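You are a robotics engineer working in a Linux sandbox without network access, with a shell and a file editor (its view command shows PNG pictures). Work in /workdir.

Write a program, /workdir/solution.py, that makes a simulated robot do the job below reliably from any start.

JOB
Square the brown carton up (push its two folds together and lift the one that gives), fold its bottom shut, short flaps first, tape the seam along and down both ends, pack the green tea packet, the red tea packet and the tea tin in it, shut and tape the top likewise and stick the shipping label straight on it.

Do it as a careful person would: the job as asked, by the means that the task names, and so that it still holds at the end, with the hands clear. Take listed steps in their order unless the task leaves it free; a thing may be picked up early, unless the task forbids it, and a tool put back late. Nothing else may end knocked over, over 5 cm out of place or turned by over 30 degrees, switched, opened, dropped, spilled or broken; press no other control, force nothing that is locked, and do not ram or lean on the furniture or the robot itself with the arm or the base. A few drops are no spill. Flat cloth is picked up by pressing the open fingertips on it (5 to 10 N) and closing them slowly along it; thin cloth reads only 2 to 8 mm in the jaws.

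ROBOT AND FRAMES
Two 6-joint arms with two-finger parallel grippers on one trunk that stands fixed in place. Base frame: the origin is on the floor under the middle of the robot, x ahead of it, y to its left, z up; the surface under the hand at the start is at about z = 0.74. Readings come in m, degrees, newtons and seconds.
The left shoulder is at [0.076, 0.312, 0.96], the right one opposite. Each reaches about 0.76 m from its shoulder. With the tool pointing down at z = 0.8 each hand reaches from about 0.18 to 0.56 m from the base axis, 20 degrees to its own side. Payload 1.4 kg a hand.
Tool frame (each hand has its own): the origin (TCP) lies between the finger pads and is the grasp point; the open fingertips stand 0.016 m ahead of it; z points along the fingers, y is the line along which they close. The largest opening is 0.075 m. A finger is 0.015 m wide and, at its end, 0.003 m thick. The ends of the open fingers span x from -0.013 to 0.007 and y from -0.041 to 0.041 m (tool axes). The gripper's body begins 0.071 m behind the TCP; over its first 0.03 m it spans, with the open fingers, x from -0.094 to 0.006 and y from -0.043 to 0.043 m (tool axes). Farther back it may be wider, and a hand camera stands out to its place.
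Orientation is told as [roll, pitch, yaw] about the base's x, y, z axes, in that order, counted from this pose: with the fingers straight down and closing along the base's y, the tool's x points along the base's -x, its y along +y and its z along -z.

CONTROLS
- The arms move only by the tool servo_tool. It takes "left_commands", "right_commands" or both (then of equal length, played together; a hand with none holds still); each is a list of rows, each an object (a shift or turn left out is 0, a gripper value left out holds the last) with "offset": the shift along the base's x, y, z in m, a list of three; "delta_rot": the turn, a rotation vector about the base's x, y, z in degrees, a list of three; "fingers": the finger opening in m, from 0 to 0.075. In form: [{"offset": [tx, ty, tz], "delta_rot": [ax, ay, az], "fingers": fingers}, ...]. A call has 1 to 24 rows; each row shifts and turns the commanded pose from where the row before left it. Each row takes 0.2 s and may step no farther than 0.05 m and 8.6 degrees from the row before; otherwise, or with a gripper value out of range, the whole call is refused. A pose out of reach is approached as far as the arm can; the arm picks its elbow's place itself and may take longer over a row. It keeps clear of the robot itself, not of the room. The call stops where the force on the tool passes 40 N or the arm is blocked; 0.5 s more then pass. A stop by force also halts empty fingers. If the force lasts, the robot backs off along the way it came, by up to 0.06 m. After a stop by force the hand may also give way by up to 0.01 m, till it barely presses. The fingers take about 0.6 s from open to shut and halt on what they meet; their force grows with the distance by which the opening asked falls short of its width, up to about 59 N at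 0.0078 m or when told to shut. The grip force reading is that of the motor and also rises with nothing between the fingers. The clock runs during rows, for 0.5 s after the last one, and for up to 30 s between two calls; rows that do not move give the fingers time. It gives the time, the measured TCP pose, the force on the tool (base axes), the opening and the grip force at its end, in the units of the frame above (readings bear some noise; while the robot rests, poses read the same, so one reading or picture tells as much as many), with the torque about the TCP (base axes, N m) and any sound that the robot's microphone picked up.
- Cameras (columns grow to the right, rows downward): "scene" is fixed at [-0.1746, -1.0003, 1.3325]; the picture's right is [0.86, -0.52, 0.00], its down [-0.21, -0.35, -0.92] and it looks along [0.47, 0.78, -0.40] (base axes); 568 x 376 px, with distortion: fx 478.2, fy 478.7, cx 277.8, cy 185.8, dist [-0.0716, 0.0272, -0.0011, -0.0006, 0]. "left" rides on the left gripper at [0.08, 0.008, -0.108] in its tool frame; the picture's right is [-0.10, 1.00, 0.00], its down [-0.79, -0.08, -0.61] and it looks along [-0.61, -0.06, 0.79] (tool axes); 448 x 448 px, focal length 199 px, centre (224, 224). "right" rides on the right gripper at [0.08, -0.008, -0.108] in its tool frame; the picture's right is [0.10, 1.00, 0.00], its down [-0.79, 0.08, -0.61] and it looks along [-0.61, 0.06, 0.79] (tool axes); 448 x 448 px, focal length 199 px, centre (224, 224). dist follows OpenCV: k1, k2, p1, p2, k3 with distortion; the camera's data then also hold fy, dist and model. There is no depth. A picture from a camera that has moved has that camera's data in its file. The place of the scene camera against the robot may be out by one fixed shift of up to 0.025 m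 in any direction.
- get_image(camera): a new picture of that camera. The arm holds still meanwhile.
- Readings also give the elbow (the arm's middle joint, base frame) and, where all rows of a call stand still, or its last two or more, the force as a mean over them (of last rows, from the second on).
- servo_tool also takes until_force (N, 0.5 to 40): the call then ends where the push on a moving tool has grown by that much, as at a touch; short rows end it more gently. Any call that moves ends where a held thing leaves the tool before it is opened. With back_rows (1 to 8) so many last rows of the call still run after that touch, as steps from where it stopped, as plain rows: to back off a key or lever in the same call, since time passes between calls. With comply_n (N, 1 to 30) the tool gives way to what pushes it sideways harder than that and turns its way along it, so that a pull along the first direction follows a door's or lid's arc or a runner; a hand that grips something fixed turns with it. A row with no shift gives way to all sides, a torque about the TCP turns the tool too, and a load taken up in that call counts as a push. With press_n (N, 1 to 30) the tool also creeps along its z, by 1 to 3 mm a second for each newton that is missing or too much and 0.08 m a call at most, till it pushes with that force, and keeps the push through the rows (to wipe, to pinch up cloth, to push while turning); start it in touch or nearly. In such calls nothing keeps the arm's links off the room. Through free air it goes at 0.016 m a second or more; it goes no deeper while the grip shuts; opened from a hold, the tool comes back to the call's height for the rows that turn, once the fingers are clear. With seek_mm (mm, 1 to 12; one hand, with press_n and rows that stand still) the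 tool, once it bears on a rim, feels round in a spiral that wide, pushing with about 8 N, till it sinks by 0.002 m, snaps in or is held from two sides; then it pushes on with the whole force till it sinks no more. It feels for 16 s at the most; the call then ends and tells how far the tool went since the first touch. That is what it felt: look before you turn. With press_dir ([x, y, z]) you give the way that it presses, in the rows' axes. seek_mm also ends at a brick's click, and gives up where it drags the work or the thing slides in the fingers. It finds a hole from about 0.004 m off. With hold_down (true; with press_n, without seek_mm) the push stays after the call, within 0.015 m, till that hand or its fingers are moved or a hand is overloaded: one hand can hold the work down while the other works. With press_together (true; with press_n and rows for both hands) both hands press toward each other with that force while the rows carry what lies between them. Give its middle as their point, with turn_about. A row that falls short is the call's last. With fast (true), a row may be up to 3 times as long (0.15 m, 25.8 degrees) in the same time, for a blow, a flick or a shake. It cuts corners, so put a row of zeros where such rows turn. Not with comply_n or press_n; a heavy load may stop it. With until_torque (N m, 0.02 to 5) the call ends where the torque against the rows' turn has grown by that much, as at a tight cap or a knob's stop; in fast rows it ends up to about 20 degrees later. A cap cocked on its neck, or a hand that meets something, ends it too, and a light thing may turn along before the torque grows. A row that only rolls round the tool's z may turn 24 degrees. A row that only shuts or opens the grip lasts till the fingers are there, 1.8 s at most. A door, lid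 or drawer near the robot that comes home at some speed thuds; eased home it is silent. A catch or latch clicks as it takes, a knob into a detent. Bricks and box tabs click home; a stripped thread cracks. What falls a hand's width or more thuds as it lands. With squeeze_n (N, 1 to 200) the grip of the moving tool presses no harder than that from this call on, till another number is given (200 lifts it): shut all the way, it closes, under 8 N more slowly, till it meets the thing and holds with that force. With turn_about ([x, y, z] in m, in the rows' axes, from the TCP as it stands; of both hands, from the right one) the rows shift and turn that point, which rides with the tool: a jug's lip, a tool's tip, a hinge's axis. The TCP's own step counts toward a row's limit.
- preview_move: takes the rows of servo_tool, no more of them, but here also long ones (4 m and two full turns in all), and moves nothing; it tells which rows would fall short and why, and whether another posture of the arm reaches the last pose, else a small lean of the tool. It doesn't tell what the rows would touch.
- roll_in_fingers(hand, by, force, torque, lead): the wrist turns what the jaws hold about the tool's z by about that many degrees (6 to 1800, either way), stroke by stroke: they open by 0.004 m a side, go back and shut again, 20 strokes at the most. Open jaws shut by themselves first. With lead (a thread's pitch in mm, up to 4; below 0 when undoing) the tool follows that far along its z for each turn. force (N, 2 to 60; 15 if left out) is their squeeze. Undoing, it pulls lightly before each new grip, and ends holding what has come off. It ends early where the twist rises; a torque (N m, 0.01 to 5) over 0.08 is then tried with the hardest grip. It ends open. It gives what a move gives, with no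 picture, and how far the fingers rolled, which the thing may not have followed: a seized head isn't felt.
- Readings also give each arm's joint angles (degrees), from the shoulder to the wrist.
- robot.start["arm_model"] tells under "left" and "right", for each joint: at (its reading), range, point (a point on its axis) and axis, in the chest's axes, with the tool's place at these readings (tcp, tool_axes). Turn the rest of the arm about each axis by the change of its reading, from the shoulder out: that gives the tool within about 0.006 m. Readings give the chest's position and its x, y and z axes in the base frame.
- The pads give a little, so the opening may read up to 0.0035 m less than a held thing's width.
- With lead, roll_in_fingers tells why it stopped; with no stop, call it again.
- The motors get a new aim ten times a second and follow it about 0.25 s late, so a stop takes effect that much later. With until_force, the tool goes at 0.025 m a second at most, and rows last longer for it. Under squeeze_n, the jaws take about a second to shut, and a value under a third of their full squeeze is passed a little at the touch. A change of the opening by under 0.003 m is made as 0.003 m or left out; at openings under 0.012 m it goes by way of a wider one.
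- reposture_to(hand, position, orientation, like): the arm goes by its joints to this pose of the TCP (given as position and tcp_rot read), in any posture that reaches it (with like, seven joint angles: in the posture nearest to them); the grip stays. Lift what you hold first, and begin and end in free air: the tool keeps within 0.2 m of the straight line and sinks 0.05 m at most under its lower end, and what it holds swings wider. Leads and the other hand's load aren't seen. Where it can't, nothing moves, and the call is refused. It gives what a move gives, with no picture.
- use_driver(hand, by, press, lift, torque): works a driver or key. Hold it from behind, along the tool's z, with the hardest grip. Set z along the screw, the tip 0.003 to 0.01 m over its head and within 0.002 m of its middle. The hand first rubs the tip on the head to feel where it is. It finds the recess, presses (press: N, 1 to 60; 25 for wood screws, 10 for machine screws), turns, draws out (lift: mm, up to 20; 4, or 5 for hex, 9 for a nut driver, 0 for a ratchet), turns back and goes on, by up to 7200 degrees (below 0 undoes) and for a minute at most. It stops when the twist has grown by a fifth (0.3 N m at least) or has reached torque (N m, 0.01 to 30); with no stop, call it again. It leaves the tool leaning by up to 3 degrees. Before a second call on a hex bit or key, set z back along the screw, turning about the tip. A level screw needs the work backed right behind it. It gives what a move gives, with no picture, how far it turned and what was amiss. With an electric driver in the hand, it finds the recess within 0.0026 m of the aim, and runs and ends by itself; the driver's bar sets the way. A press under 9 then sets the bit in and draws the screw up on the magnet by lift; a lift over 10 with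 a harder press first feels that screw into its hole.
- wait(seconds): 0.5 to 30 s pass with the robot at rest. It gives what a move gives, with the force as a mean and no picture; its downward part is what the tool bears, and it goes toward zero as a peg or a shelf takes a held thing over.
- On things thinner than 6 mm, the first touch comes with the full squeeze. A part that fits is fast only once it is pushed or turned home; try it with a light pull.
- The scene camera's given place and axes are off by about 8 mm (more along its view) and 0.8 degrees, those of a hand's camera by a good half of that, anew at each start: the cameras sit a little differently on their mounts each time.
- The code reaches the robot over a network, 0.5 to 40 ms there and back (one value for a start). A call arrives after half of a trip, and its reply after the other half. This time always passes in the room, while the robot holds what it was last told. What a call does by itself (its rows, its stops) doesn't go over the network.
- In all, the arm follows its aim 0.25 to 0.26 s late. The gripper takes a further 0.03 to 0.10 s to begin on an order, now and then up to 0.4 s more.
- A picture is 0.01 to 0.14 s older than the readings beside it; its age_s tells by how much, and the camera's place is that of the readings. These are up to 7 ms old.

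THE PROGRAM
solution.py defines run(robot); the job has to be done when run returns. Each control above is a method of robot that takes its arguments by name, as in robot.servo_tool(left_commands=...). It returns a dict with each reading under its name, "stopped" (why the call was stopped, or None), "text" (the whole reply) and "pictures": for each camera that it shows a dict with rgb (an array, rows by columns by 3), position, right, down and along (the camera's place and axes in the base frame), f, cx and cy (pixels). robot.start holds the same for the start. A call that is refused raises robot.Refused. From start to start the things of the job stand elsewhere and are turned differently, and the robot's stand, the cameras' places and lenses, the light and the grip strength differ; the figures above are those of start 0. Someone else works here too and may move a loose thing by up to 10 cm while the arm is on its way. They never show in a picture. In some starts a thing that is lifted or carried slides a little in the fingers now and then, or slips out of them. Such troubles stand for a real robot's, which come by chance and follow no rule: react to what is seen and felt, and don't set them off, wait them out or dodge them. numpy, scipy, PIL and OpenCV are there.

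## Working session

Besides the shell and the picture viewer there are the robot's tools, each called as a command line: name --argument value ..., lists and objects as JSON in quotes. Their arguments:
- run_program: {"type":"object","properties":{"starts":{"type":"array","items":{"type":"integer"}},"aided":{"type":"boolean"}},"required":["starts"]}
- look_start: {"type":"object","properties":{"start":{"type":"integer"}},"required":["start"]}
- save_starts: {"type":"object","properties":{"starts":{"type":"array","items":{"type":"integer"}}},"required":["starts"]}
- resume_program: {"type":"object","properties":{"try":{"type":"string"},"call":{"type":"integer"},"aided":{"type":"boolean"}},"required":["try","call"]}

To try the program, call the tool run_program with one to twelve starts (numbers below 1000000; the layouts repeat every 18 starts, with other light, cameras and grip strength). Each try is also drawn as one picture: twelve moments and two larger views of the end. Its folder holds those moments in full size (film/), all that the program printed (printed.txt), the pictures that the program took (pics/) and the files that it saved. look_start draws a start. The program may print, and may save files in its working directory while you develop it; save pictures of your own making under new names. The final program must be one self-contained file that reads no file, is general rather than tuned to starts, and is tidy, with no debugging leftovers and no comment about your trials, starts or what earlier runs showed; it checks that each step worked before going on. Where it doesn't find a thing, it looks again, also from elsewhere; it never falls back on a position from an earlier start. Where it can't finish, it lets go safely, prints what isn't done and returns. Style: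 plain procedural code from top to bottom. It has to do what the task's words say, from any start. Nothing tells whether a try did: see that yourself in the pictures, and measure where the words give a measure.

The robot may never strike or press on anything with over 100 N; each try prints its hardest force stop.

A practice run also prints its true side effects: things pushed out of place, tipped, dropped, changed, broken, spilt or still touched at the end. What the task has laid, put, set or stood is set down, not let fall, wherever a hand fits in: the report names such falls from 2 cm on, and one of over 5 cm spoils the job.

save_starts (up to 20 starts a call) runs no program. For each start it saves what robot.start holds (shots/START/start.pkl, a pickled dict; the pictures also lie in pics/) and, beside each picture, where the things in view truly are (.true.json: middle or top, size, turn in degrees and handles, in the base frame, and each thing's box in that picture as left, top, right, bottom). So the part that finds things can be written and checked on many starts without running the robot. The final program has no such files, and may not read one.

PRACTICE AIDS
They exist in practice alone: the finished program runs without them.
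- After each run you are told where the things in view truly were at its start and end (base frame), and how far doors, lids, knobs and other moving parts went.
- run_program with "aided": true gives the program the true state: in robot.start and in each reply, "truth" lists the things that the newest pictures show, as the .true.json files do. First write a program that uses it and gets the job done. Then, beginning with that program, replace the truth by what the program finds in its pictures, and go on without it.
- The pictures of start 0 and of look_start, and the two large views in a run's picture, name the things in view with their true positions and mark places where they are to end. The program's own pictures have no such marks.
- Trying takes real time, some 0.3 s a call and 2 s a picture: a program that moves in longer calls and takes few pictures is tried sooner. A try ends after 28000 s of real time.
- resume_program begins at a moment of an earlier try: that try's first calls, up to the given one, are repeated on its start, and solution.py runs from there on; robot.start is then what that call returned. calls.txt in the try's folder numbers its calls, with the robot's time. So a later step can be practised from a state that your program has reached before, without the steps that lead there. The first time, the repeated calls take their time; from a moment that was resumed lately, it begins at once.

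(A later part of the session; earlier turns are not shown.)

run_program --starts '[36,38,39,40,43,45,46,48,49,50,52,53]' --aided true

```text
start 36: the program ran to its end; ended at 571 s after 370 calls; force stops 0; side effects: none; picture: runs/064_start36/film.png
truly, at the start (base frame, m): brown carton middle [0.43, -0.141, 0.742], turned -91.0 degrees; tea packet middle [0.379, 0.246, 0.768], turned -91.0 degrees; brown carton inside top [0.385, -0.141, 0.818], turned -91.0 degrees; tea packet middle [0.376, 0.084, 0.768], turned -91.0 degrees; tea tin middle [0.378, 0.165, 0.768], turned -91.0 degrees; shipping label middle [0.548, 0.162, 0.823], turned -91.0 degrees; brown carton left bottom flap middle [0.345, -0.11, 0.748], turned to 0.0 degrees (shut 90.0, open 0.0); brown carton front bottom flap middle [0.341, -0.14, 0.742], turned to 0.0 degrees (shut 90.0, open 0.0); brown carton left wall middle [0.43, -0.111, 0.748], turned to 2.0 degrees (shut 90.0, open 0.0); brown carton back bottom flap middle [0.339, -0.29, 0.751], turned to 0.0 degrees (shut 90.0, open 0.0); brown carton left top flap middle [0.515, -0.113, 0.748], turned to 0.0 degrees (shut 90.0, open 0.0); brown carton back wall middle [0.427, -0.291, 0.751], turned to 178.0 degrees (shut 90.0, open 0.0); brown carton right bottom flap middle [0.342, -0.32, 0.744], turned to -0.0 degrees (shut 90.0, open 0.0); brown carton front top flap middle [0.519, -0.143, 0.742], turned to 0.0 degrees (shut 90.0, open 0.0); brown carton right wall middle [0.427, -0.322, 0.744], turned to 2.0 degrees (shut 90.0, open 0.0); tea towel middle [0.479, 0.396, 0.768], its own corners [[0.487, 0.495, 0.749], [0.587, 0.452, 0.745], [0.543, 0.396, 0.775], [0.363, 0.404, 0.745]], 17% lying open
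truly, at the end (base frame, m): brown carton middle [0.363, -0.087, 0.866], turned -74.0 degrees; tea packet middle [0.379, 0.246, 0.768], turned -91.0 degrees; tea packet middle [0.375, 0.087, 0.768], turned -88.0 degrees; tea tin middle [0.378, 0.165, 0.768], turned -91.0 degrees; shipping label middle [0.548, 0.162, 0.823], turned -91.0 degrees; brown carton front bottom flap middle [0.375, -0.084, 0.953], turned to 19.1 degrees (shut 90.0, open 0.0); brown carton left bottom flap middle [0.416, -0.003, 0.915], turned to 88.0 degrees (shut 90.0, open 0.0); brown carton left wall middle [0.407, 0.034, 0.866], turned to 87.4 degrees (shut 90.0, open 0.0); brown carton right bottom flap middle [0.458, -0.135, 0.92], turned to 79.3 degrees (shut 90.0, open 0.0); brown carton back bottom flap middle [0.513, -0.05, 0.955], turned to -1.4 degrees (shut 90.0, open 0.0); brown carton right wall middle [0.467, -0.171, 0.866], turned to 87.4 degrees (shut 90.0, open 0.0); brown carton back wall middle [0.512, -0.05, 0.866], turned to 92.6 degrees (shut 90.0, open 0.0); brown carton left top flap middle [0.407, 0.033, 0.782], turned to 1.0 degrees (shut 90.0, open 0.0); brown carton front top flap middle [0.364, -0.087, 0.778], turned to 1.6 degrees (shut 90.0, open 0.0); brown carton right top flap middle [0.467, -0.171, 0.782], turned to 0.0 degrees (shut 90.0, open 0.0); parts board middle [0.478, 0.163, 0.744], turned -91.0 degrees
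truly, parts that move: brown carton left bottom flap turns from 90 (shut) to 0 (open) degrees: 0 at the start, 0 to 134.6 on the way, 88 at the end; brown carton front bottom flap turns from 90 (shut) to 0 (open) degrees: 0 at the start, -1.6 to 41.6 on the way, 19.1 at the end; brown carton left wall turns from 90 (shut) to 0 (open) degrees: 2 at the start, 2 to 135.1 on the way, 87.4 at the end; brown carton back bottom flap turns from 90 (shut) to 0 (open) degrees: 0 at the start, -4.2 to 0 on the way, -1.4 at the end; brown carton left top flap turns from 90 (shut) to 0 (open) degrees: 0 at the start, -0.6 to 1.4 on the way, 1 at the end; brown carton back wall turns from 90 (shut) to 0 (open) degrees: 178 at the start, 45 to 178 on the way, 92.6 at the end; brown carton right bottom flap turns from 90 (shut) to 0 (open) degrees: -0 at the start, -0 to 132 on the way, 79.3 at the end; brown carton front top flap turns from 90 (shut) to 0 (open) degrees: 0 at the start, -0.7 to 5.6 on the way, 1.6 at the end
Could not fold the long bottom flaps: the carton was not found.
Could not fold the long bottom flaps: the carton was not found.
Could not fold the long bottom flaps: the carton was not found.

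start 38: the program ran to its end; ended at 624 s after 410 calls; force stops 0; side effects: none; picture: runs/064_start38/film.png
truly, at the start (base frame, m): brown carton middle [0.4, -0.09, 0.742], turned -75.0 degrees; tea packet middle [0.346, 0.246, 0.768], turned -90.0 degrees; brown carton inside top [0.357, -0.102, 0.818], turned -75.0 degrees; tea packet middle [0.346, 0.084, 0.768], turned -90.0 degrees; tea tin middle [0.346, 0.165, 0.768], turned -90.0 degrees; shipping label middle [0.516, 0.165, 0.823], turned -90.0 degrees; brown carton left bottom flap middle [0.311, -0.084, 0.748], turned to 0.0 degrees (shut 90.0, open 0.0); brown carton front bottom flap middle [0.315, -0.114, 0.742], turned to 0.0 degrees (shut 90.0, open 0.0); brown carton left wall middle [0.392, -0.061, 0.748], turned to 2.0 degrees (shut 90.0, open 0.0); brown carton back bottom flap middle [0.354, -0.258, 0.751], turned to 0.0 degrees (shut 90.0, open 0.0); brown carton left top flap middle [0.474, -0.039, 0.748], turned to 0.0 degrees (shut 90.0, open 0.0); brown carton front top flap middle [0.486, -0.067, 0.742], turned to 0.0 degrees (shut 90.0, open 0.0); parts board middle [0.446, 0.165, 0.744], turned -90.0 degrees; brown carton back wall middle [0.44, -0.235, 0.751], turned to 178.0 degrees (shut 90.0, open 0.0); tea towel middle [0.429, 0.396, 0.768], its own corners [[0.437, 0.495, 0.749], [0.537, 0.452, 0.745], [0.493, 0.396, 0.775], [0.313, 0.404, 0.745]], 17% lying open; brown carton right bottom flap middle [0.366, -0.286, 0.744], turned to -0.0 degrees (shut 90.0, open 0.0)
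truly, at the end (base frame, m): brown carton middle [0.386, -0.073, 0.866], turned -101.0 degrees; tea packet middle [0.346, 0.246, 0.768], turned -90.0 degrees; brown carton inside top [0.462, -0.088, 0.911], turned -101.0 degrees; tea packet middle [0.345, 0.09, 0.768], turned -86.0 degrees; tea tin middle [0.346, 0.165, 0.768], turned -90.0 degrees; shipping label middle [0.516, 0.165, 0.823], turned -90.0 degrees; brown carton front bottom flap middle [0.396, -0.075, 0.954], turned to 14.9 degrees (shut 90.0, open 0.0); brown carton back bottom flap middle [0.538, -0.102, 0.955], turned to -1.2 degrees (shut 90.0, open 0.0); brown carton right bottom flap middle [0.448, -0.155, 0.919], turned to 81.5 degrees (shut 90.0, open 0.0); brown carton left bottom flap middle [0.476, -0.02, 0.918], turned to 82.3 degrees (shut 90.0, open 0.0); brown carton left wall middle [0.483, 0.018, 0.866], turned to 90.5 degrees (shut 90.0, open 0.0); brown carton right wall middle [0.441, -0.192, 0.866], turned to 90.5 degrees (shut 90.0, open 0.0); brown carton back wall middle [0.537, -0.101, 0.866], turned to 89.5 degrees (shut 90.0, open 0.0); brown carton left top flap middle [0.483, 0.017, 0.782], turned to 0.6 degrees (shut 90.0, open 0.0); brown carton front top flap middle [0.386, -0.073, 0.778], turned to -1.0 degrees (shut 90.0, open 0.0); parts board middle [0.446, 0.165, 0.744], turned -90.0 degrees
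truly, parts that move: brown carton left bottom flap turns from 90 (shut) to 0 (open) degrees: 0 at the start, 0 to 136.3 on the way, 82.3 at the end; brown carton front bottom flap turns from 90 (shut) to 0 (open) degrees: 0 at the start, -1.8 to 44.6 on the way, 14.9 at the end; brown carton left wall turns from 90 (shut) to 0 (open) degrees: 2 at the start, 2 to 135.1 on the way, 90.5 at the end; brown carton back bottom flap turns from 90 (shut) to 0 (open) degrees: 0 at the start, -6 to 0.1 on the way, -1.2 at the end; brown carton left top flap turns from 90 (shut) to 0 (open) degrees: 0 at the start, 0 to 0.7 on the way, 0.6 at the end; brown carton front top flap turns from 90 (shut) to 0 (open) degrees: 0 at the start, -2.3 to 4.2 on the way, -1 at the end; brown carton back wall turns from 90 (shut) to 0 (open) degrees: 178 at the start, 45 to 178 on the way, 89.5 at the end; brown carton right bottom flap turns from 90 (shut) to 0 (open) degrees: -0 at the start, -0 to 133.3 on the way, 81.5 at the end
Could not fold the long bottom flaps: the carton was not found.
Could not fold the long bottom flaps: the carton was not found.
Could not fold the long bottom flaps: a flap stands up again.

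start 39: the program ran to its end; ended at 534 s after 319 calls; force stops 0; side effects: none; picture: runs/064_start39/film.png
truly, at the start (base frame, m): brown carton middle [0.398, -0.2, 0.742], turned -82.0 degrees; tea packet middle [0.346, 0.146, 0.768], turned -90.0 degrees; brown carton inside top [0.353, -0.206, 0.818], turned -82.0 degrees; tea packet middle [0.346, -0.016, 0.768], turned -90.0 degrees; tea tin middle [0.346, 0.065, 0.768], turned -90.0 degrees; shipping label middle [0.516, 0.065, 0.823], turned -90.0 degrees; brown carton left bottom flap middle [0.309, -0.182, 0.748], turned to 0.0 degrees (shut 90.0, open 0.0); brown carton front bottom flap middle [0.31, -0.212, 0.742], turned to 0.0 degrees (shut 90.0, open 0.0); brown carton left wall middle [0.393, -0.17, 0.748], turned to 2.0 degrees (shut 90.0, open 0.0); brown carton left top flap middle [0.478, -0.159, 0.748], turned to 0.0 degrees (shut 90.0, open 0.0); brown carton back bottom flap middle [0.33, -0.361, 0.751], turned to 0.0 degrees (shut 90.0, open 0.0); brown carton front top flap middle [0.486, -0.188, 0.742], turned to 0.0 degrees (shut 90.0, open 0.0); brown carton back wall middle [0.418, -0.349, 0.751], turned to 178.0 degrees (shut 90.0, open 0.0); parts board middle [0.446, 0.065, 0.744], turned -90.0 degrees; brown carton right bottom flap middle [0.338, -0.39, 0.744], turned to -0.0 degrees (shut 90.0, open 0.0); brown carton right wall middle [0.422, -0.379, 0.744], turned to 2.0 degrees (shut 90.0, open 0.0)
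truly, at the end (base frame, m): brown carton middle [0.322, -0.167, 0.866], turned -112.0 degrees; tea packet middle [0.346, 0.146, 0.768], turned -90.0 degrees; brown carton inside top [0.393, -0.196, 0.911], turned -112.0 degrees; tea packet middle [0.346, -0.016, 0.768], turned -90.0 degrees; tea tin middle [0.346, 0.065, 0.768], turned -90.0 degrees; shipping label middle [0.516, 0.065, 0.823], turned -90.0 degrees; brown carton front bottom flap middle [0.334, -0.171, 0.953], turned to 19.1 degrees (shut 90.0, open 0.0); brown carton back bottom flap middle [0.463, -0.232, 0.955], turned to -1.3 degrees (shut 90.0, open 0.0); brown carton right bottom flap middle [0.367, -0.264, 0.92], turned to 79.7 degrees (shut 90.0, open 0.0); brown carton left bottom flap middle [0.417, -0.135, 0.915], turned to 87.9 degrees (shut 90.0, open 0.0); brown carton left wall middle [0.433, -0.1, 0.866], turned to 87.4 degrees (shut 90.0, open 0.0); brown carton right wall middle [0.351, -0.298, 0.866], turned to 87.4 degrees (shut 90.0, open 0.0); brown carton back wall middle [0.462, -0.231, 0.866], turned to 92.6 degrees (shut 90.0, open 0.0); brown carton front top flap middle [0.323, -0.167, 0.778], turned to 1.3 degrees (shut 90.0, open 0.0); brown carton right top flap middle [0.351, -0.298, 0.782], turned to 0.0 degrees (shut 90.0, open 0.0); brown carton back top flap middle [0.461, -0.231, 0.778], turned to 1.2 degrees (shut 90.0, open 0.0)
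truly, parts that move: brown carton left bottom flap turns from 90 (shut) to 0 (open) degrees: 0 at the start, 0 to 136.8 on the way, 87.9 at the end; brown carton front bottom flap turns from 90 (shut) to 0 (open) degrees: 0 at the start, 0 to 42.8 on the way, 19.1 at the end; brown carton left wall turns from 90 (shut) to 0 (open) degrees: 2 at the start, 2 to 135.1 on the way, 87.4 at the end; brown carton left top flap turns from 90 (shut) to 0 (open) degrees: 0 at the start, 0 to 0 on the way, -0 at the end; brown carton back bottom flap turns from 90 (shut) to 0 (open) degrees: 0 at the start, -3.9 to 0 on the way, -1.3 at the end; brown carton front top flap turns from 90 (shut) to 0 (open) degrees: 0 at the start, -2.3 to 6.9 on the way, 1.3 at the end; brown carton back wall turns from 90 (shut) to 0 (open) degrees: 178 at the start, 45 to 178 on the way, 92.6 at the end; brown carton right bottom flap turns from 90 (shut) to 0 (open) degrees: -0 at the start, -0.7 to 132.9 on the way, 79.7 at the end
Could not fold the long bottom flaps: the carton was not found.
Could not fold the long bottom flaps: the carton was not found.
Could not fold the long bottom flaps: the carton was not found.

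start 40: the program ran to its end; ended at 495 s after 301 calls; force stops 0; side effects: order carton front bottom is still touched; picture: runs/064_start40/film.png
truly, at the start (base frame, m): tea packet middle [0.468, 0.041, 0.768], turned -87.0 degrees; brown carton inside top [0.496, -0.276, 0.818], turned -103.0 degrees; tea packet middle [0.476, -0.121, 0.768], turned -87.0 degrees; tea tin middle [0.472, -0.04, 0.768], turned -87.0 degrees; shipping label middle [0.642, -0.032, 0.823], turned -87.0 degrees; brown carton back bottom flap middle [0.42, -0.413, 0.751], turned to 0.0 degrees (shut 90.0, open 0.0); brown carton front bottom flap middle [0.453, -0.266, 0.742], turned to 0.0 degrees (shut 90.0, open 0.0); brown carton left bottom flap middle [0.463, -0.238, 0.748], turned to 0.0 degrees (shut 90.0, open 0.0); brown carton right bottom flap middle [0.417, -0.443, 0.744], turned to -0.0 degrees (shut 90.0, open 0.0); brown carton back wall middle [0.506, -0.432, 0.751], turned to 178.0 degrees (shut 90.0, open 0.0); brown carton left wall middle [0.546, -0.257, 0.748], turned to 2.0 degrees (shut 90.0, open 0.0); brown carton right wall middle [0.5, -0.462, 0.744], turned to 2.0 degrees (shut 90.0, open 0.0); brown carton left top flap middle [0.629, -0.275, 0.748], turned to 0.0 degrees (shut 90.0, open 0.0); brown carton back top flap middle [0.593, -0.452, 0.751], turned to 0.0 degrees (shut 90.0, open 0.0); brown carton front top flap middle [0.626, -0.305, 0.742], turned to 0.0 degrees (shut 90.0, open 0.0); brown carton right top flap middle [0.582, -0.48, 0.744], turned to -0.0 degrees (shut 90.0, open 0.0)
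truly, at the end (base frame, m): brown carton middle [0.28, -0.244, 0.82], turned -142.0 degrees; tea packet middle [0.468, 0.041, 0.768], turned -87.0 degrees; brown carton inside top [0.288, -0.309, 0.881], turned -142.0 degrees; tea packet middle [0.48, -0.116, 0.768], turned -87.0 degrees; tea tin middle [0.472, -0.04, 0.768], turned -87.0 degrees; shipping label middle [0.642, -0.032, 0.823], turned -87.0 degrees; brown carton left bottom flap middle [0.332, -0.272, 0.919], turned to 82.4 degrees (shut 90.0, open 0.0); brown carton left wall middle [0.388, -0.252, 0.895], turned to 89.5 degrees (shut 90.0, open 0.0); brown carton back bottom flap middle [0.297, -0.375, 0.94], turned to -0.6 degrees (shut 90.0, open 0.0); brown carton front bottom flap middle [0.236, -0.254, 0.896], turned to 18.4 degrees (shut 90.0, open 0.0); brown carton left top flap middle [0.436, -0.252, 0.825], turned to 0.7 degrees (shut 90.0, open 0.0); brown carton back wall middle [0.347, -0.374, 0.867], turned to 90.5 degrees (shut 90.0, open 0.0); brown carton right bottom flap middle [0.235, -0.346, 0.854], turned to 80.0 degrees (shut 90.0, open 0.0); brown carton front top flap middle [0.331, -0.244, 0.747], turned to 0.8 degrees (shut 90.0, open 0.0); brown carton back top flap middle [0.398, -0.374, 0.794], turned to -0.4 degrees (shut 90.0, open 0.0); brown carton right wall middle [0.239, -0.367, 0.792], turned to 89.5 degrees (shut 90.0, open 0.0)
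truly, parts that move: brown carton back bottom flap turns from 90 (shut) to 0 (open) degrees: 0 at the start, -0.7 to 0 on the way, -0.6 at the end; brown carton front bottom flap turns from 90 (shut) to 0 (open) degrees: 0 at the start, 0 to 42.3 on the way, 18.4 at the end; brown carton left bottom flap turns from 90 (shut) to 0 (open) degrees: 0 at the start, 0 to 116.7 on the way, 82.4 at the end; brown carton right bottom flap turns from 90 (shut) to 0 (open) degrees: -0 at the start, -0 to 133.4 on the way, 80 at the end; brown carton back wall turns from 90 (shut) to 0 (open) degrees: 178 at the start, 45 to 178 on the way, 90.5 at the end; brown carton left wall turns from 90 (shut) to 0 (open) degrees: 2 at the start, 2 to 135.1 on the way, 89.5 at the end; brown carton right wall turns from 90 (shut) to 0 (open) degrees: 2 at the start, 2 to 135.1 on the way, 89.5 at the end; brown carton left top flap turns from 90 (shut) to 0 (open) degrees: 0 at the start, 0 to 0.8 on the way, 0.7 at the end
Could not fold the long bottom flaps: the carton was not found.
Could not fold the long bottom flaps: the carton was not found.
Could not fold the long bottom flaps: the carton was not found.

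start 43: the program ran to its end; ended at 554 s after 361 calls; force stops 0; side effects: none; picture: runs/064_start43/film.png
truly, at the start (base frame, m): brown carton middle [0.418, -0.145, 0.742], turned -108.0 degrees; tea packet middle [0.29, 0.197, 0.768], turned -90.0 degrees; brown carton inside top [0.376, -0.132, 0.818], turned -108.0 degrees; tea packet middle [0.29, 0.035, 0.768], turned -90.0 degrees; tea tin middle [0.29, 0.116, 0.768], turned -90.0 degrees; shipping label middle [0.46, 0.116, 0.823], turned -90.0 degrees; brown carton left bottom flap middle [0.347, -0.091, 0.748], turned to 0.0 degrees (shut 90.0, open 0.0); brown carton front bottom flap middle [0.334, -0.118, 0.742], turned to 0.0 degrees (shut 90.0, open 0.0); parts board middle [0.39, 0.116, 0.744], turned -90.0 degrees; label feeder middle [0.486, 0.116, 0.785], turned -90.0 degrees; brown carton back bottom flap middle [0.288, -0.261, 0.751], turned to 0.0 degrees (shut 90.0, open 0.0); brown carton left wall middle [0.428, -0.116, 0.748], turned to 2.0 degrees (shut 90.0, open 0.0); tea towel middle [0.379, 0.346, 0.768], its own corners [[0.387, 0.445, 0.749], [0.487, 0.402, 0.745], [0.443, 0.346, 0.775], [0.263, 0.354, 0.745]], 17% lying open; washing tub middle [0.396, 0.365, 0.77], turned -90.0 degrees; brown carton back wall middle [0.373, -0.288, 0.751], turned to 178.0 degrees (shut 90.0, open 0.0); brown carton left top flap middle [0.508, -0.142, 0.748], turned to 0.0 degrees (shut 90.0, open 0.0)
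truly, at the end (base frame, m): brown carton middle [0.277, -0.138, 0.866], turned -119.0 degrees; tea packet middle [0.29, 0.197, 0.768], turned -90.0 degrees; brown carton inside top [0.345, -0.175, 0.911], turned -119.0 degrees; tea packet middle [0.29, 0.035, 0.768], turned -90.0 degrees; tea tin middle [0.29, 0.116, 0.768], turned -90.0 degrees; shipping label middle [0.46, 0.116, 0.823], turned -90.0 degrees; brown carton back bottom flap middle [0.409, -0.219, 0.955], turned to -1.3 degrees (shut 90.0, open 0.0); brown carton right bottom flap middle [0.311, -0.24, 0.921], turned to 78.7 degrees (shut 90.0, open 0.0); brown carton left bottom flap middle [0.375, -0.117, 0.915], turned to 87.8 degrees (shut 90.0, open 0.0); brown carton left wall middle [0.395, -0.085, 0.866], turned to 87.5 degrees (shut 90.0, open 0.0); brown carton right wall middle [0.291, -0.272, 0.866], turned to 87.5 degrees (shut 90.0, open 0.0); brown carton front bottom flap middle [0.286, -0.143, 0.954], turned to 15.3 degrees (shut 90.0, open 0.0); brown carton back wall middle [0.409, -0.218, 0.866], turned to 92.5 degrees (shut 90.0, open 0.0); brown carton left top flap middle [0.395, -0.085, 0.782], turned to -0.0 degrees (shut 90.0, open 0.0); label feeder middle [0.486, 0.116, 0.785], turned -90.0 degrees; brown carton right top flap middle [0.291, -0.271, 0.782], turned to 0.0 degrees (shut 90.0, open 0.0)
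truly, parts that move: brown carton left bottom flap turns from 90 (shut) to 0 (open) degrees: 0 at the start, 0 to 136.2 on the way, 87.8 at the end; brown carton front bottom flap turns from 90 (shut) to 0 (open) degrees: 0 at the start, -2.2 to 37.8 on the way, 15.3 at the end; brown carton back bottom flap turns from 90 (shut) to 0 (open) degrees: 0 at the start, -1.9 to 0 on the way, -1.3 at the end; brown carton left wall turns from 90 (shut) to 0 (open) degrees: 2 at the start, 2 to 135.1 on the way, 87.5 at the end; brown carton back wall turns from 90 (shut) to 0 (open) degrees: 178 at the start, 45 to 178 on the way, 92.5 at the end; brown carton left top flap turns from 90 (shut) to 0 (open) degrees: 0 at the start, 0 to 0 on the way, -0 at the end; brown carton front top flap turns from 90 (shut) to 0 (open) degrees: 0 at the start, -3.2 to 10.9 on the way, 1.2 at the end; brown carton back top flap turns from 90 (shut) to 0 (open) degrees: 0 at the start, 0 to 5.6 on the way, 1.4 at the end
Could not fold the long bottom flaps: the carton was not found.
Could not fold the long bottom flaps: the carton was not found.
Could not fold the long bottom flaps: the carton does not go to its place.

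start 45: the program ran to its end; ended at 525 s after 316 calls; force stops 0; side effects: none; picture: runs/064_start45/film.png
truly, at the start (base frame, m): tea packet middle [0.606, -0.044, 0.768], turned 82.0 degrees; brown carton inside top [0.449, -0.223, 0.818], turned -85.0 degrees; tea packet middle [0.628, 0.116, 0.768], turned 82.0 degrees; tea tin middle [0.617, 0.036, 0.768], turned 82.0 degrees; shipping label middle [0.449, 0.06, 0.823], turned 82.0 degrees; brown carton left bottom flap middle [0.406, -0.197, 0.748], turned to 0.0 degrees (shut 90.0, open 0.0); brown carton front bottom flap middle [0.405, -0.227, 0.742], turned to 0.0 degrees (shut 90.0, open 0.0); brown carton left wall middle [0.491, -0.19, 0.748], turned to 2.0 degrees (shut 90.0, open 0.0); brown carton back bottom flap middle [0.418, -0.377, 0.751], turned to 0.0 degrees (shut 90.0, open 0.0); brown carton right bottom flap middle [0.425, -0.406, 0.744], turned to -0.0 degrees (shut 90.0, open 0.0); brown carton back wall middle [0.507, -0.369, 0.751], turned to 178.0 degrees (shut 90.0, open 0.0); brown carton left top flap middle [0.576, -0.182, 0.748], turned to 0.0 degrees (shut 90.0, open 0.0); brown carton front top flap middle [0.582, -0.212, 0.742], turned to 0.0 degrees (shut 90.0, open 0.0); brown carton right wall middle [0.509, -0.399, 0.744], turned to 2.0 degrees (shut 90.0, open 0.0); label feeder middle [0.423, 0.063, 0.785], turned 82.0 degrees; brown carton back top flap middle [0.595, -0.361, 0.751], turned to 0.0 degrees (shut 90.0, open 0.0)
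truly, at the end (base frame, m): brown carton middle [0.374, -0.212, 0.866], turned -89.0 degrees; tea packet middle [0.628, 0.117, 0.768], turned 82.0 degrees; tea tin middle [0.617, 0.036, 0.768], turned 82.0 degrees; shipping label middle [0.449, 0.06, 0.823], turned 82.0 degrees; brown carton front bottom flap middle [0.386, -0.212, 0.953], turned to 19.1 degrees (shut 90.0, open 0.0); brown carton left bottom flap middle [0.448, -0.144, 0.915], turned to 87.4 degrees (shut 90.0, open 0.0); brown carton right bottom flap middle [0.453, -0.282, 0.919], turned to 80.9 degrees (shut 90.0, open 0.0); brown carton left wall middle [0.448, -0.106, 0.866], turned to 87.8 degrees (shut 90.0, open 0.0); brown carton back bottom flap middle [0.528, -0.214, 0.955], turned to -1.3 degrees (shut 90.0, open 0.0); brown carton front top flap middle [0.374, -0.212, 0.778], turned to 1.2 degrees (shut 90.0, open 0.0); brown carton right wall middle [0.453, -0.32, 0.866], turned to 87.8 degrees (shut 90.0, open 0.0); brown carton left top flap middle [0.448, -0.106, 0.782], turned to -0.0 degrees (shut 90.0, open 0.0); brown carton back wall middle [0.527, -0.214, 0.866], turned to 92.2 degrees (shut 90.0, open 0.0); label feeder middle [0.423, 0.064, 0.785], turned 82.0 degrees; brown carton right top flap middle [0.453, -0.32, 0.782], turned to 0.0 degrees (shut 90.0, open 0.0); parts board middle [0.518, 0.05, 0.744], turned 82.0 degrees
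truly, parts that move: brown carton left bottom flap turns from 90 (shut) to 0 (open) degrees: 0 at the start, -1.1 to 135.8 on the way, 87.4 at the end; brown carton front bottom flap turns from 90 (shut) to 0 (open) degrees: 0 at the start, -0.5 to 42.5 on the way, 19.1 at the end; brown carton left wall turns from 90 (shut) to 0 (open) degrees: 2 at the start, 2 to 135.1 on the way, 87.8 at the end; brown carton back bottom flap turns from 90 (shut) to 0 (open) degrees: 0 at the start, -2.9 to 0 on the way, -1.3 at the end; brown carton right bottom flap turns from 90 (shut) to 0 (open) degrees: -0 at the start, -0.5 to 134.5 on the way, 80.9 at the end; brown carton back wall turns from 90 (shut) to 0 (open) degrees: 178 at the start, 45 to 178 on the way, 92.2 at the end; brown carton left top flap turns from 90 (shut) to 0 (open) degrees: 0 at the start, 0 to 0 on the way, -0 at the end; brown carton front top flap turns from 90 (shut) to 0 (open) degrees: 0 at the start, -2.8 to 7.4 on the way, 1.2 at the end
Could not fold the long bottom flaps: the carton was not found.
Could not fold the long bottom flaps: the carton was not found.
Could not fold the long bottom flaps: the carton was not found.

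start 46: the program ran to its end; ended at 496 s after 291 calls; force stops 0; side effects: order carton front bottom is still touched; picture: runs/064_start46/film.png
truly, at the start (base frame, m): brown carton middle [0.46, -0.149, 0.742], turned -106.0 degrees; tea packet middle [0.332, 0.192, 0.768], turned -93.0 degrees; brown carton inside top [0.418, -0.137, 0.818], turned -106.0 degrees; tea packet middle [0.323, 0.03, 0.768], turned -93.0 degrees; tea tin middle [0.328, 0.111, 0.768], turned -93.0 degrees; shipping label middle [0.497, 0.101, 0.823], turned -93.0 degrees; brown carton left bottom flap middle [0.387, -0.097, 0.748], turned to 0.0 degrees (shut 90.0, open 0.0); tea towel middle [0.429, 0.346, 0.768], its own corners [[0.437, 0.445, 0.749], [0.537, 0.403, 0.745], [0.493, 0.346, 0.775], [0.313, 0.354, 0.745]], 17% lying open; brown carton front bottom flap middle [0.375, -0.125, 0.742], turned to 0.0 degrees (shut 90.0, open 0.0); washing tub middle [0.446, 0.365, 0.77], turned -90.0 degrees; brown carton back bottom flap middle [0.335, -0.269, 0.751], turned to 0.0 degrees (shut 90.0, open 0.0); brown carton left wall middle [0.469, -0.12, 0.748], turned to 2.0 degrees (shut 90.0, open 0.0); brown carton back wall middle [0.42, -0.293, 0.751], turned to 178.0 degrees (shut 90.0, open 0.0); parts board middle [0.427, 0.105, 0.744], turned -93.0 degrees; brown carton left top flap middle [0.55, -0.142, 0.748], turned to 0.0 degrees (shut 90.0, open 0.0); brown carton front top flap middle [0.546, -0.173, 0.742], turned to 0.0 degrees (shut 90.0, open 0.0)
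truly, at the end (base frame, m): brown carton middle [0.273, -0.129, 0.859], turned -111.0 degrees; tea packet middle [0.332, 0.192, 0.768], turned -93.0 degrees; brown carton inside top [0.328, -0.15, 0.926], turned -111.0 degrees; tea packet middle [0.323, 0.03, 0.768], turned -93.0 degrees; tea tin middle [0.328, 0.111, 0.768], turned -93.0 degrees; shipping label middle [0.497, 0.101, 0.823], turned -93.0 degrees; brown carton front bottom flap middle [0.259, -0.124, 0.946], turned to 20.1 degrees (shut 90.0, open 0.0); brown carton left bottom flap middle [0.349, -0.087, 0.929], turned to 87.9 degrees (shut 90.0, open 0.0); brown carton back bottom flap middle [0.382, -0.177, 0.992], turned to -1.4 degrees (shut 90.0, open 0.0); brown carton left wall middle [0.378, -0.058, 0.883], turned to 87.5 degrees (shut 90.0, open 0.0); brown carton right bottom flap middle [0.302, -0.217, 0.934], turned to 80.4 degrees (shut 90.0, open 0.0); brown carton back wall middle [0.407, -0.186, 0.907], turned to 92.5 degrees (shut 90.0, open 0.0); brown carton left top flap middle [0.403, -0.067, 0.803], turned to -0.0 degrees (shut 90.0, open 0.0); brown carton right wall middle [0.303, -0.258, 0.883], turned to 87.5 degrees (shut 90.0, open 0.0); brown carton front top flap middle [0.301, -0.139, 0.776], turned to 3.0 degrees (shut 90.0, open 0.0); brown carton back top flap middle [0.433, -0.196, 0.823], turned to 0.5 degrees (shut 90.0, open 0.0)
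truly, parts that move: brown carton left bottom flap turns from 90 (shut) to 0 (open) degrees: 0 at the start, 0 to 134.8 on the way, 87.9 at the end; brown carton front bottom flap turns from 90 (shut) to 0 (open) degrees: 0 at the start, -0.6 to 42.3 on the way, 20.1 at the end; brown carton back bottom flap turns from 90 (shut) to 0 (open) degrees: 0 at the start, -2.3 to 0 on the way, -1.4 at the end; brown carton left wall turns from 90 (shut) to 0 (open) degrees: 2 at the start, 2 to 135.1 on the way, 87.5 at the end; brown carton back wall turns from 90 (shut) to 0 (open) degrees: 178 at the start, 45 to 178 on the way, 92.5 at the end; brown carton left top flap turns from 90 (shut) to 0 (open) degrees: 0 at the start, 0 to 0 on the way, -0 at the end; brown carton front top flap turns from 90 (shut) to 0 (open) degrees: 0 at the start, -2.3 to 6.6 on the way, 3 at the end; brown carton back top flap turns from 90 (shut) to 0 (open) degrees: 0 at the start, 0 to 4.6 on the way, 0.5 at the end
Could not fold the long bottom flaps: the carton was not found.
Could not fold the long bottom flaps: the carton was not found.
Could not fold the long bottom flaps: the carton was not found.

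start 48: the program ran to its end; ended at 475 s after 272 calls; force stops 0; side effects: none; picture: runs/064_start48/film.png
truly, at the start (base frame, m): brown carton middle [0.446, -0.209, 0.742], turned -84.0 degrees; tea packet middle [0.32, 0.141, 0.768], turned -86.0 degrees; brown carton inside top [0.401, -0.213, 0.818], turned -84.0 degrees; tea packet middle [0.33, -0.021, 0.768], turned -86.0 degrees; tea tin middle [0.325, 0.06, 0.768], turned -86.0 degrees; shipping label middle [0.495, 0.07, 0.823], turned -86.0 degrees; parts board middle [0.425, 0.066, 0.744], turned -86.0 degrees; label feeder middle [0.521, 0.072, 0.785], turned -86.0 degrees; brown carton left bottom flap middle [0.358, -0.187, 0.748], turned to 0.0 degrees (shut 90.0, open 0.0); brown carton front bottom flap middle [0.357, -0.218, 0.742], turned to 0.0 degrees (shut 90.0, open 0.0); tea towel middle [0.429, 0.296, 0.768], its own corners [[0.437, 0.395, 0.749], [0.537, 0.352, 0.745], [0.493, 0.296, 0.775], [0.313, 0.304, 0.745]], 17% lying open; brown carton left wall middle [0.442, -0.179, 0.748], turned to 2.0 degrees (shut 90.0, open 0.0); washing tub middle [0.446, 0.315, 0.77], turned -90.0 degrees; brown carton back bottom flap middle [0.373, -0.367, 0.751], turned to 0.0 degrees (shut 90.0, open 0.0); brown carton left top flap middle [0.527, -0.17, 0.748], turned to 0.0 degrees (shut 90.0, open 0.0); brown carton right bottom flap middle [0.38, -0.396, 0.744], turned to -0.0 degrees (shut 90.0, open 0.0)
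truly, at the end (base frame, m): brown carton middle [0.349, -0.19, 0.866], turned -99.0 degrees; tea packet middle [0.321, 0.141, 0.768], turned -86.0 degrees; brown carton inside top [0.425, -0.202, 0.911], turned -99.0 degrees; tea packet middle [0.331, -0.021, 0.768], turned -86.0 degrees; tea tin middle [0.326, 0.06, 0.768], turned -86.0 degrees; shipping label middle [0.496, 0.071, 0.823], turned -86.0 degrees; brown carton front bottom flap middle [0.359, -0.192, 0.954], turned to 16.2 degrees (shut 90.0, open 0.0); brown carton left bottom flap middle [0.434, -0.137, 0.915], turned to 87.5 degrees (shut 90.0, open 0.0); brown carton right bottom flap middle [0.414, -0.274, 0.921], turned to 78.3 degrees (shut 90.0, open 0.0); brown carton back bottom flap middle [0.5, -0.221, 0.955], turned to -1.2 degrees (shut 90.0, open 0.0); brown carton left wall middle [0.442, -0.1, 0.866], turned to 87.7 degrees (shut 90.0, open 0.0); brown carton right wall middle [0.407, -0.311, 0.866], turned to 87.7 degrees (shut 90.0, open 0.0); brown carton front top flap middle [0.35, -0.19, 0.778], turned to 1.2 degrees (shut 90.0, open 0.0); brown carton back wall middle [0.499, -0.221, 0.866], turned to 92.3 degrees (shut 90.0, open 0.0); brown carton right top flap middle [0.407, -0.311, 0.782], turned to 0.0 degrees (shut 90.0, open 0.0); brown carton back top flap middle [0.499, -0.221, 0.778], turned to 0.6 degrees (shut 90.0, open 0.0)
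truly, parts that move: brown carton left bottom flap turns from 90 (shut) to 0 (open) degrees: 0 at the start, -1.3 to 135.7 on the way, 87.5 at the end; brown carton front bottom flap turns from 90 (shut) to 0 (open) degrees: 0 at the start, -0.6 to 40.2 on the way, 16.2 at the end; brown carton left wall turns from 90 (shut) to 0 (open) degrees: 2 at the start, 2 to 135.1 on the way, 87.7 at the end; brown carton back bottom flap turns from 90 (shut) to 0 (open) degrees: 0 at the start, -1.5 to 0 on the way, -1.2 at the end; brown carton left top flap turns from 90 (shut) to 0 (open) degrees: 0 at the start, 0 to 0 on the way, -0 at the end; brown carton right bottom flap turns from 90 (shut) to 0 (open) degrees: -0 at the start, -0.5 to 130.4 on the way, 78.3 at the end; brown carton back wall turns from 90 (shut) to 0 (open) degrees: 178 at the start, 45 to 178 on the way, 92.3 at the end; brown carton front top flap turns from 90 (shut) to 0 (open) degrees: 0 at the start, -3.5 to 6.2 on the way, 1.2 at the end
Could not fold the long bottom flaps: the carton was not found.
Could not fold the long bottom flaps: the carton was not found.
Could not fold the long bottom flaps: the carton was not found.

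start 49: the program ran to its end; ended at 541 s after 335 calls; force stops 0; side effects: order carton front bottom is still touched; picture: runs/064_start49/film.png
truly, at the start (base frame, m): brown carton middle [0.376, -0.195, 0.742], turned -90.0 degrees; tea packet middle [0.296, 0.146, 0.768], turned -90.0 degrees; brown carton inside top [0.331, -0.195, 0.818], turned -90.0 degrees; tea packet middle [0.296, -0.016, 0.768], turned -90.0 degrees; tea tin middle [0.296, 0.065, 0.768], turned -90.0 degrees; shipping label middle [0.466, 0.065, 0.823], turned -90.0 degrees; brown carton left bottom flap middle [0.291, -0.165, 0.748], turned to 0.0 degrees (shut 90.0, open 0.0); brown carton front bottom flap middle [0.287, -0.195, 0.742], turned to 0.0 degrees (shut 90.0, open 0.0); brown carton left wall middle [0.376, -0.165, 0.748], turned to 2.0 degrees (shut 90.0, open 0.0); parts board middle [0.396, 0.065, 0.744], turned -90.0 degrees; label feeder middle [0.492, 0.065, 0.785], turned -90.0 degrees; brown carton left top flap middle [0.461, -0.165, 0.748], turned to 0.0 degrees (shut 90.0, open 0.0); brown carton front top flap middle [0.465, -0.195, 0.742], turned to 0.0 degrees (shut 90.0, open 0.0); tea towel middle [0.379, 0.296, 0.768], its own corners [[0.387, 0.395, 0.749], [0.487, 0.352, 0.745], [0.443, 0.296, 0.775], [0.263, 0.304, 0.745]], 17% lying open; brown carton back bottom flap middle [0.287, -0.345, 0.751], turned to 0.0 degrees (shut 90.0, open 0.0); brown carton back wall middle [0.376, -0.345, 0.751], turned to 178.0 degrees (shut 90.0, open 0.0)
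truly, at the end (base frame, m): brown carton middle [0.224, -0.149, 0.859], turned -119.0 degrees; tea packet middle [0.296, 0.146, 0.768], turned -90.0 degrees; brown carton inside top [0.275, -0.177, 0.926], turned -119.0 degrees; tea packet middle [0.296, -0.016, 0.768], turned -90.0 degrees; tea tin middle [0.296, 0.065, 0.768], turned -90.0 degrees; shipping label middle [0.466, 0.065, 0.823], turned -90.0 degrees; brown carton front bottom flap middle [0.21, -0.142, 0.945], turned to 19.9 degrees (shut 90.0, open 0.0); brown carton left bottom flap middle [0.304, -0.118, 0.929], turned to 88.0 degrees (shut 90.0, open 0.0); brown carton back bottom flap middle [0.323, -0.211, 0.993], turned to -1.4 degrees (shut 90.0, open 0.0); brown carton left wall middle [0.337, -0.093, 0.884], turned to 87.4 degrees (shut 90.0, open 0.0); brown carton right bottom flap middle [0.239, -0.24, 0.935], turned to 79.2 degrees (shut 90.0, open 0.0); brown carton back wall middle [0.348, -0.225, 0.909], turned to 92.6 degrees (shut 90.0, open 0.0); brown carton left top flap middle [0.361, -0.106, 0.803], turned to -0.0 degrees (shut 90.0, open 0.0); brown carton right wall middle [0.235, -0.281, 0.884], turned to 87.4 degrees (shut 90.0, open 0.0); brown carton front top flap middle [0.251, -0.164, 0.775], turned to 3.1 degrees (shut 90.0, open 0.0); brown carton back top flap middle [0.373, -0.238, 0.825], turned to 0.3 degrees (shut 90.0, open 0.0)
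truly, parts that move: brown carton left bottom flap turns from 90 (shut) to 0 (open) degrees: 0 at the start, -1 to 135.7 on the way, 88 at the end; brown carton front bottom flap turns from 90 (shut) to 0 (open) degrees: 0 at the start, 0 to 39.4 on the way, 19.9 at the end; brown carton left wall turns from 90 (shut) to 0 (open) degrees: 2 at the start, 2 to 135.1 on the way, 87.4 at the end; brown carton left top flap turns from 90 (shut) to 0 (open) degrees: 0 at the start, 0 to 0 on the way, -0 at the end; brown carton front top flap turns from 90 (shut) to 0 (open) degrees: 0 at the start, -3.4 to 8 on the way, 3.1 at the end; brown carton back bottom flap turns from 90 (shut) to 0 (open) degrees: 0 at the start, -4 to 0 on the way, -1.4 at the end; brown carton back wall turns from 90 (shut) to 0 (open) degrees: 178 at the start, 45 to 178 on the way, 92.6 at the end; brown carton right bottom flap turns from 90 (shut) to 0 (open) degrees: -0 at the start, -0.6 to 131.8 on the way, 79.2 at the end
Could not fold the long bottom flaps: the carton was not found.
Could not fold the long bottom flaps: the carton was not found.
Could not fold the long bottom flaps: the carton was not found.

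start 50: the program ran to its end; ended at 508 s after 294 calls; force stops 0; side effects: none; picture: runs/064_start50/film.png
truly, at the start (base frame, m): tea packet middle [0.445, 0.182, 0.768], turned -92.0 degrees; brown carton inside top [0.486, -0.147, 0.818], turned -87.0 degrees; tea packet middle [0.438, 0.02, 0.768], turned -92.0 degrees; tea tin middle [0.441, 0.101, 0.768], turned -92.0 degrees; shipping label middle [0.611, 0.095, 0.823], turned -92.0 degrees; brown carton left bottom flap middle [0.444, -0.119, 0.748], turned to 0.0 degrees (shut 90.0, open 0.0); brown carton front bottom flap middle [0.442, -0.149, 0.742], turned to 0.0 degrees (shut 90.0, open 0.0); brown carton back bottom flap middle [0.449, -0.299, 0.751], turned to 0.0 degrees (shut 90.0, open 0.0); tea towel middle [0.529, 0.346, 0.768], its own corners [[0.537, 0.445, 0.749], [0.637, 0.402, 0.745], [0.593, 0.346, 0.775], [0.413, 0.354, 0.745]], 17% lying open; brown carton left wall middle [0.529, -0.115, 0.748], turned to 2.0 degrees (shut 90.0, open 0.0); washing tub middle [0.546, 0.365, 0.77], turned -90.0 degrees; brown carton right bottom flap middle [0.454, -0.329, 0.744], turned to -0.0 degrees (shut 90.0, open 0.0); brown carton back wall middle [0.538, -0.294, 0.751], turned to 178.0 degrees (shut 90.0, open 0.0); brown carton right wall middle [0.539, -0.325, 0.744], turned to 2.0 degrees (shut 90.0, open 0.0); brown carton left top flap middle [0.614, -0.111, 0.748], turned to 0.0 degrees (shut 90.0, open 0.0); brown carton front top flap middle [0.619, -0.141, 0.742], turned to 0.0 degrees (shut 90.0, open 0.0)
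truly, at the end (base frame, m): brown carton middle [0.354, -0.136, 0.866], turned -86.0 degrees; tea packet middle [0.445, 0.183, 0.768], turned -92.0 degrees; brown carton inside top [0.43, -0.13, 0.911], turned -86.0 degrees; shipping label middle [0.611, 0.095, 0.823], turned -92.0 degrees; brown carton front bottom flap middle [0.365, -0.135, 0.953], turned to 18.0 degrees (shut 90.0, open 0.0); brown carton left bottom flap middle [0.424, -0.065, 0.915], turned to 87.6 degrees (shut 90.0, open 0.0); brown carton right bottom flap middle [0.437, -0.202, 0.92], turned to 80.1 degrees (shut 90.0, open 0.0); brown carton back bottom flap middle [0.508, -0.13, 0.955], turned to -1.4 degrees (shut 90.0, open 0.0); brown carton left wall middle [0.422, -0.027, 0.866], turned to 87.7 degrees (shut 90.0, open 0.0); brown carton right wall middle [0.439, -0.24, 0.866], turned to 87.7 degrees (shut 90.0, open 0.0); brown carton back wall middle [0.507, -0.13, 0.866], turned to 92.3 degrees (shut 90.0, open 0.0); brown carton front top flap middle [0.354, -0.136, 0.778], turned to 1.2 degrees (shut 90.0, open 0.0); brown carton right top flap middle [0.438, -0.24, 0.782], turned to 0.0 degrees (shut 90.0, open 0.0); brown carton back top flap middle [0.507, -0.13, 0.778], turned to 0.5 degrees (shut 90.0, open 0.0); parts board middle [0.541, 0.098, 0.744], turned -92.0 degrees; label feeder middle [0.637, 0.094, 0.785], turned -92.0 degrees
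truly, parts that move: brown carton left bottom flap turns from 90 (shut) to 0 (open) degrees: 0 at the start, 0 to 133.2 on the way, 87.6 at the end; brown carton front bottom flap turns from 90 (shut) to 0 (open) degrees: 0 at the start, -1.7 to 40.9 on the way, 18 at the end; brown carton back bottom flap turns from 90 (shut) to 0 (open) degrees: 0 at the start, -4.1 to 0 on the way, -1.4 at the end; brown carton left wall turns from 90 (shut) to 0 (open) degrees: 2 at the start, 2 to 135.1 on the way, 87.7 at the end; brown carton right bottom flap turns from 90 (shut) to 0 (open) degrees: -0 at the start, -0 to 133.3 on the way, 80.1 at the end; brown carton back wall turns from 90 (shut) to 0 (open) degrees: 178 at the start, 45 to 178 on the way, 92.3 at the end; brown carton right wall turns from 90 (shut) to 0 (open) degrees: 2 at the start, 2 to 135.1 on the way, 87.7 at the end; brown carton left top flap turns from 90 (shut) to 0 (open) degrees: 0 at the start, 0 to 0 on the way, -0 at the end
Could not fold the long bottom flaps: the carton was not found.
Could not fold the long bottom flaps: the carton was not found.
Could not fold the long bottom flaps: the carton was not found.

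start 52: the program ran to its end; ended at 310 s after 130 calls; force stops 0; side effects: none; picture: runs/064_start52/film.png
truly, at the start (base frame, m): brown carton middle [0.395, -0.126, 0.742], turned -87.0 degrees; tea packet middle [0.328, 0.244, 0.768], turned -87.0 degrees; brown carton inside top [0.35, -0.129, 0.818], turned -87.0 degrees; tea packet middle [0.337, 0.083, 0.768], turned -87.0 degrees; tea tin middle [0.332, 0.163, 0.768], turned -87.0 degrees; shipping label middle [0.502, 0.173, 0.823], turned -87.0 degrees; brown carton left bottom flap middle [0.308, -0.101, 0.748], turned to 0.0 degrees (shut 90.0, open 0.0); brown carton front bottom flap middle [0.306, -0.132, 0.742], turned to 0.0 degrees (shut 90.0, open 0.0); brown carton left wall middle [0.393, -0.096, 0.748], turned to 2.0 degrees (shut 90.0, open 0.0); brown carton left top flap middle [0.478, -0.091, 0.748], turned to 0.0 degrees (shut 90.0, open 0.0); brown carton front top flap middle [0.483, -0.121, 0.742], turned to 0.0 degrees (shut 90.0, open 0.0); parts board middle [0.432, 0.169, 0.744], turned -87.0 degrees; brown carton back bottom flap middle [0.315, -0.281, 0.751], turned to 0.0 degrees (shut 90.0, open 0.0); brown carton back wall middle [0.404, -0.276, 0.751], turned to 178.0 degrees (shut 90.0, open 0.0); brown carton right bottom flap middle [0.321, -0.311, 0.744], turned to -0.0 degrees (shut 90.0, open 0.0); label feeder middle [0.528, 0.175, 0.785], turned -87.0 degrees
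truly, at the end (base frame, m): brown carton middle [0.395, -0.126, 0.742], turned -87.0 degrees; tea packet middle [0.328, 0.244, 0.768], turned -87.0 degrees; brown carton inside top [0.35, -0.129, 0.818], turned -87.0 degrees; tea packet middle [0.337, 0.083, 0.768], turned -87.0 degrees; tea tin middle [0.332, 0.163, 0.768], turned -87.0 degrees; shipping label middle [0.502, 0.173, 0.823], turned -87.0 degrees; tea towel middle [0.429, 0.396, 0.768], its own corners [[0.437, 0.495, 0.749], [0.537, 0.452, 0.745], [0.493, 0.396, 0.775], [0.313, 0.404, 0.745]], 17% lying open; brown carton back bottom flap middle [0.315, -0.281, 0.751], turned to 0.0 degrees (shut 90.0, open 0.0); brown carton right bottom flap middle [0.321, -0.311, 0.744], turned to -0.0 degrees (shut 90.0, open 0.0); brown carton back wall middle [0.404, -0.276, 0.751], turned to 178.0 degrees (shut 90.0, open 0.0); brown carton right wall middle [0.406, -0.306, 0.744], turned to 2.0 degrees (shut 90.0, open 0.0); washing tub middle [0.446, 0.415, 0.77], turned -90.0 degrees; red tape gun middle [0.433, -0.504, 0.777], turned 5.0 degrees; parts board middle [0.434, -0.508, 0.744], turned -85.0 degrees; brown carton back top flap middle [0.493, -0.271, 0.751], turned to 0.0 degrees (shut 90.0, open 0.0); parts board middle [0.432, 0.169, 0.744], turned -87.0 degrees
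truly, parts that move: brown carton left bottom flap turns from 90 (shut) to 0 (open) degrees: 0 at the start, 0 to 0 on the way, 0 at the end; brown carton front bottom flap turns from 90 (shut) to 0 (open) degrees: 0 at the start, 0 to 0 on the way, 0 at the end; brown carton left wall turns from 90 (shut) to 0 (open) degrees: 2 at the start, 2 to 2 on the way, 2 at the end; brown carton left top flap turns from 90 (shut) to 0 (open) degrees: 0 at the start, 0 to 0 on the way, 0 at the end; brown carton front top flap turns from 90 (shut) to 0 (open) degrees: 0 at the start, 0 to 0 on the way, 0 at the end; brown carton back bottom flap turns from 90 (shut) to 0 (open) degrees: 0 at the start, 0 to 0 on the way, 0 at the end; brown carton back wall turns from 90 (shut) to 0 (open) degrees: 178 at the start, 178 to 178 on the way, 178 at the end; brown carton right bottom flap turns from 90 (shut) to 0 (open) degrees: -0 at the start, -0 to -0 on the way, -0 at the end
Could not find the things: the carton was not found.
Could not find the things: the carton was not found.
Could not find the things: the carton was not found.

start 53: the program ran to its end; ended at 532 s after 318 calls; force stops 0; side effects: none; picture: runs/064_start53/film.png
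truly, at the start (base frame, m): brown carton middle [0.445, -0.109, 0.742], turned -101.0 degrees; tea packet middle [0.337, 0.245, 0.768], turned -95.0 degrees; brown carton inside top [0.402, -0.101, 0.818], turned -101.0 degrees; tea packet middle [0.322, 0.084, 0.768], turned -95.0 degrees; tea tin middle [0.33, 0.165, 0.768], turned -95.0 degrees; shipping label middle [0.499, 0.149, 0.823], turned -95.0 degrees; brown carton left bottom flap middle [0.368, -0.064, 0.748], turned to 0.0 degrees (shut 90.0, open 0.0); brown carton front bottom flap middle [0.358, -0.093, 0.742], turned to 0.0 degrees (shut 90.0, open 0.0); brown carton left wall middle [0.451, -0.08, 0.748], turned to 2.0 degrees (shut 90.0, open 0.0); brown carton back bottom flap middle [0.33, -0.24, 0.751], turned to 0.0 degrees (shut 90.0, open 0.0); parts board middle [0.429, 0.155, 0.744], turned -95.0 degrees; brown carton right bottom flap middle [0.329, -0.27, 0.744], turned to -0.0 degrees (shut 90.0, open 0.0); brown carton back wall middle [0.418, -0.256, 0.751], turned to 178.0 degrees (shut 90.0, open 0.0); label feeder middle [0.525, 0.146, 0.785], turned -95.0 degrees; brown carton left top flap middle [0.534, -0.095, 0.748], turned to 0.0 degrees (shut 90.0, open 0.0); brown carton right wall middle [0.412, -0.286, 0.744], turned to 2.0 degrees (shut 90.0, open 0.0)
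truly, at the end (base frame, m): brown carton middle [0.354, -0.098, 0.866], turned -74.0 degrees; tea packet middle [0.337, 0.245, 0.768], turned -95.0 degrees; brown carton inside top [0.428, -0.077, 0.911], turned -74.0 degrees; tea packet middle [0.322, 0.084, 0.768], turned -95.0 degrees; tea tin middle [0.33, 0.165, 0.768], turned -95.0 degrees; shipping label middle [0.499, 0.149, 0.823], turned -96.0 degrees; brown carton front bottom flap middle [0.366, -0.095, 0.953], turned to 18.2 degrees (shut 90.0, open 0.0); brown carton left bottom flap middle [0.408, -0.014, 0.915], turned to 87.9 degrees (shut 90.0, open 0.0); brown carton left wall middle [0.4, 0.023, 0.866], turned to 87.4 degrees (shut 90.0, open 0.0); brown carton right bottom flap middle [0.449, -0.146, 0.92], turned to 80.5 degrees (shut 90.0, open 0.0); brown carton back bottom flap middle [0.504, -0.062, 0.955], turned to -1.4 degrees (shut 90.0, open 0.0); brown carton right wall middle [0.458, -0.183, 0.866], turned to 87.4 degrees (shut 90.0, open 0.0); brown carton back wall middle [0.504, -0.062, 0.866], turned to 92.6 degrees (shut 90.0, open 0.0); brown carton left top flap middle [0.4, 0.022, 0.782], turned to 1.3 degrees (shut 90.0, open 0.0); brown carton front top flap middle [0.355, -0.098, 0.778], turned to 1.5 degrees (shut 90.0, open 0.0); brown carton back top flap middle [0.504, -0.062, 0.778], turned to -0.3 degrees (shut 90.0, open 0.0)
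truly, parts that move: brown carton left bottom flap turns from 90 (shut) to 0 (open) degrees: 0 at the start, -0.5 to 132.9 on the way, 87.9 at the end; brown carton front bottom flap turns from 90 (shut) to 0 (open) degrees: 0 at the start, -1.5 to 39.7 on the way, 18.2 at the end; brown carton left wall turns from 90 (shut) to 0 (open) degrees: 2 at the start, 2 to 135.1 on the way, 87.4 at the end; brown carton back bottom flap turns from 90 (shut) to 0 (open) degrees: 0 at the start, -3.2 to 0 on the way, -1.4 at the end; brown carton right bottom flap turns from 90 (shut) to 0 (open) degrees: -0 at the start, -0.6 to 135 on the way, 80.5 at the end; brown carton back wall turns from 90 (shut) to 0 (open) degrees: 178 at the start, 45 to 178 on the way, 92.6 at the end; brown carton left top flap turns from 90 (shut) to 0 (open) degrees: 0 at the start, 0 to 1.3 on the way, 1.3 at the end; brown carton right wall turns from 90 (shut) to 0 (open) degrees: 2 at the start, 2 to 135.1 on the way, 87.4 at the end
Could not fold the long bottom flaps: the carton was not found.
Could not fold the long bottom flaps: the carton was not found.
Could not fold the long bottom flaps: the carton was not found.
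```

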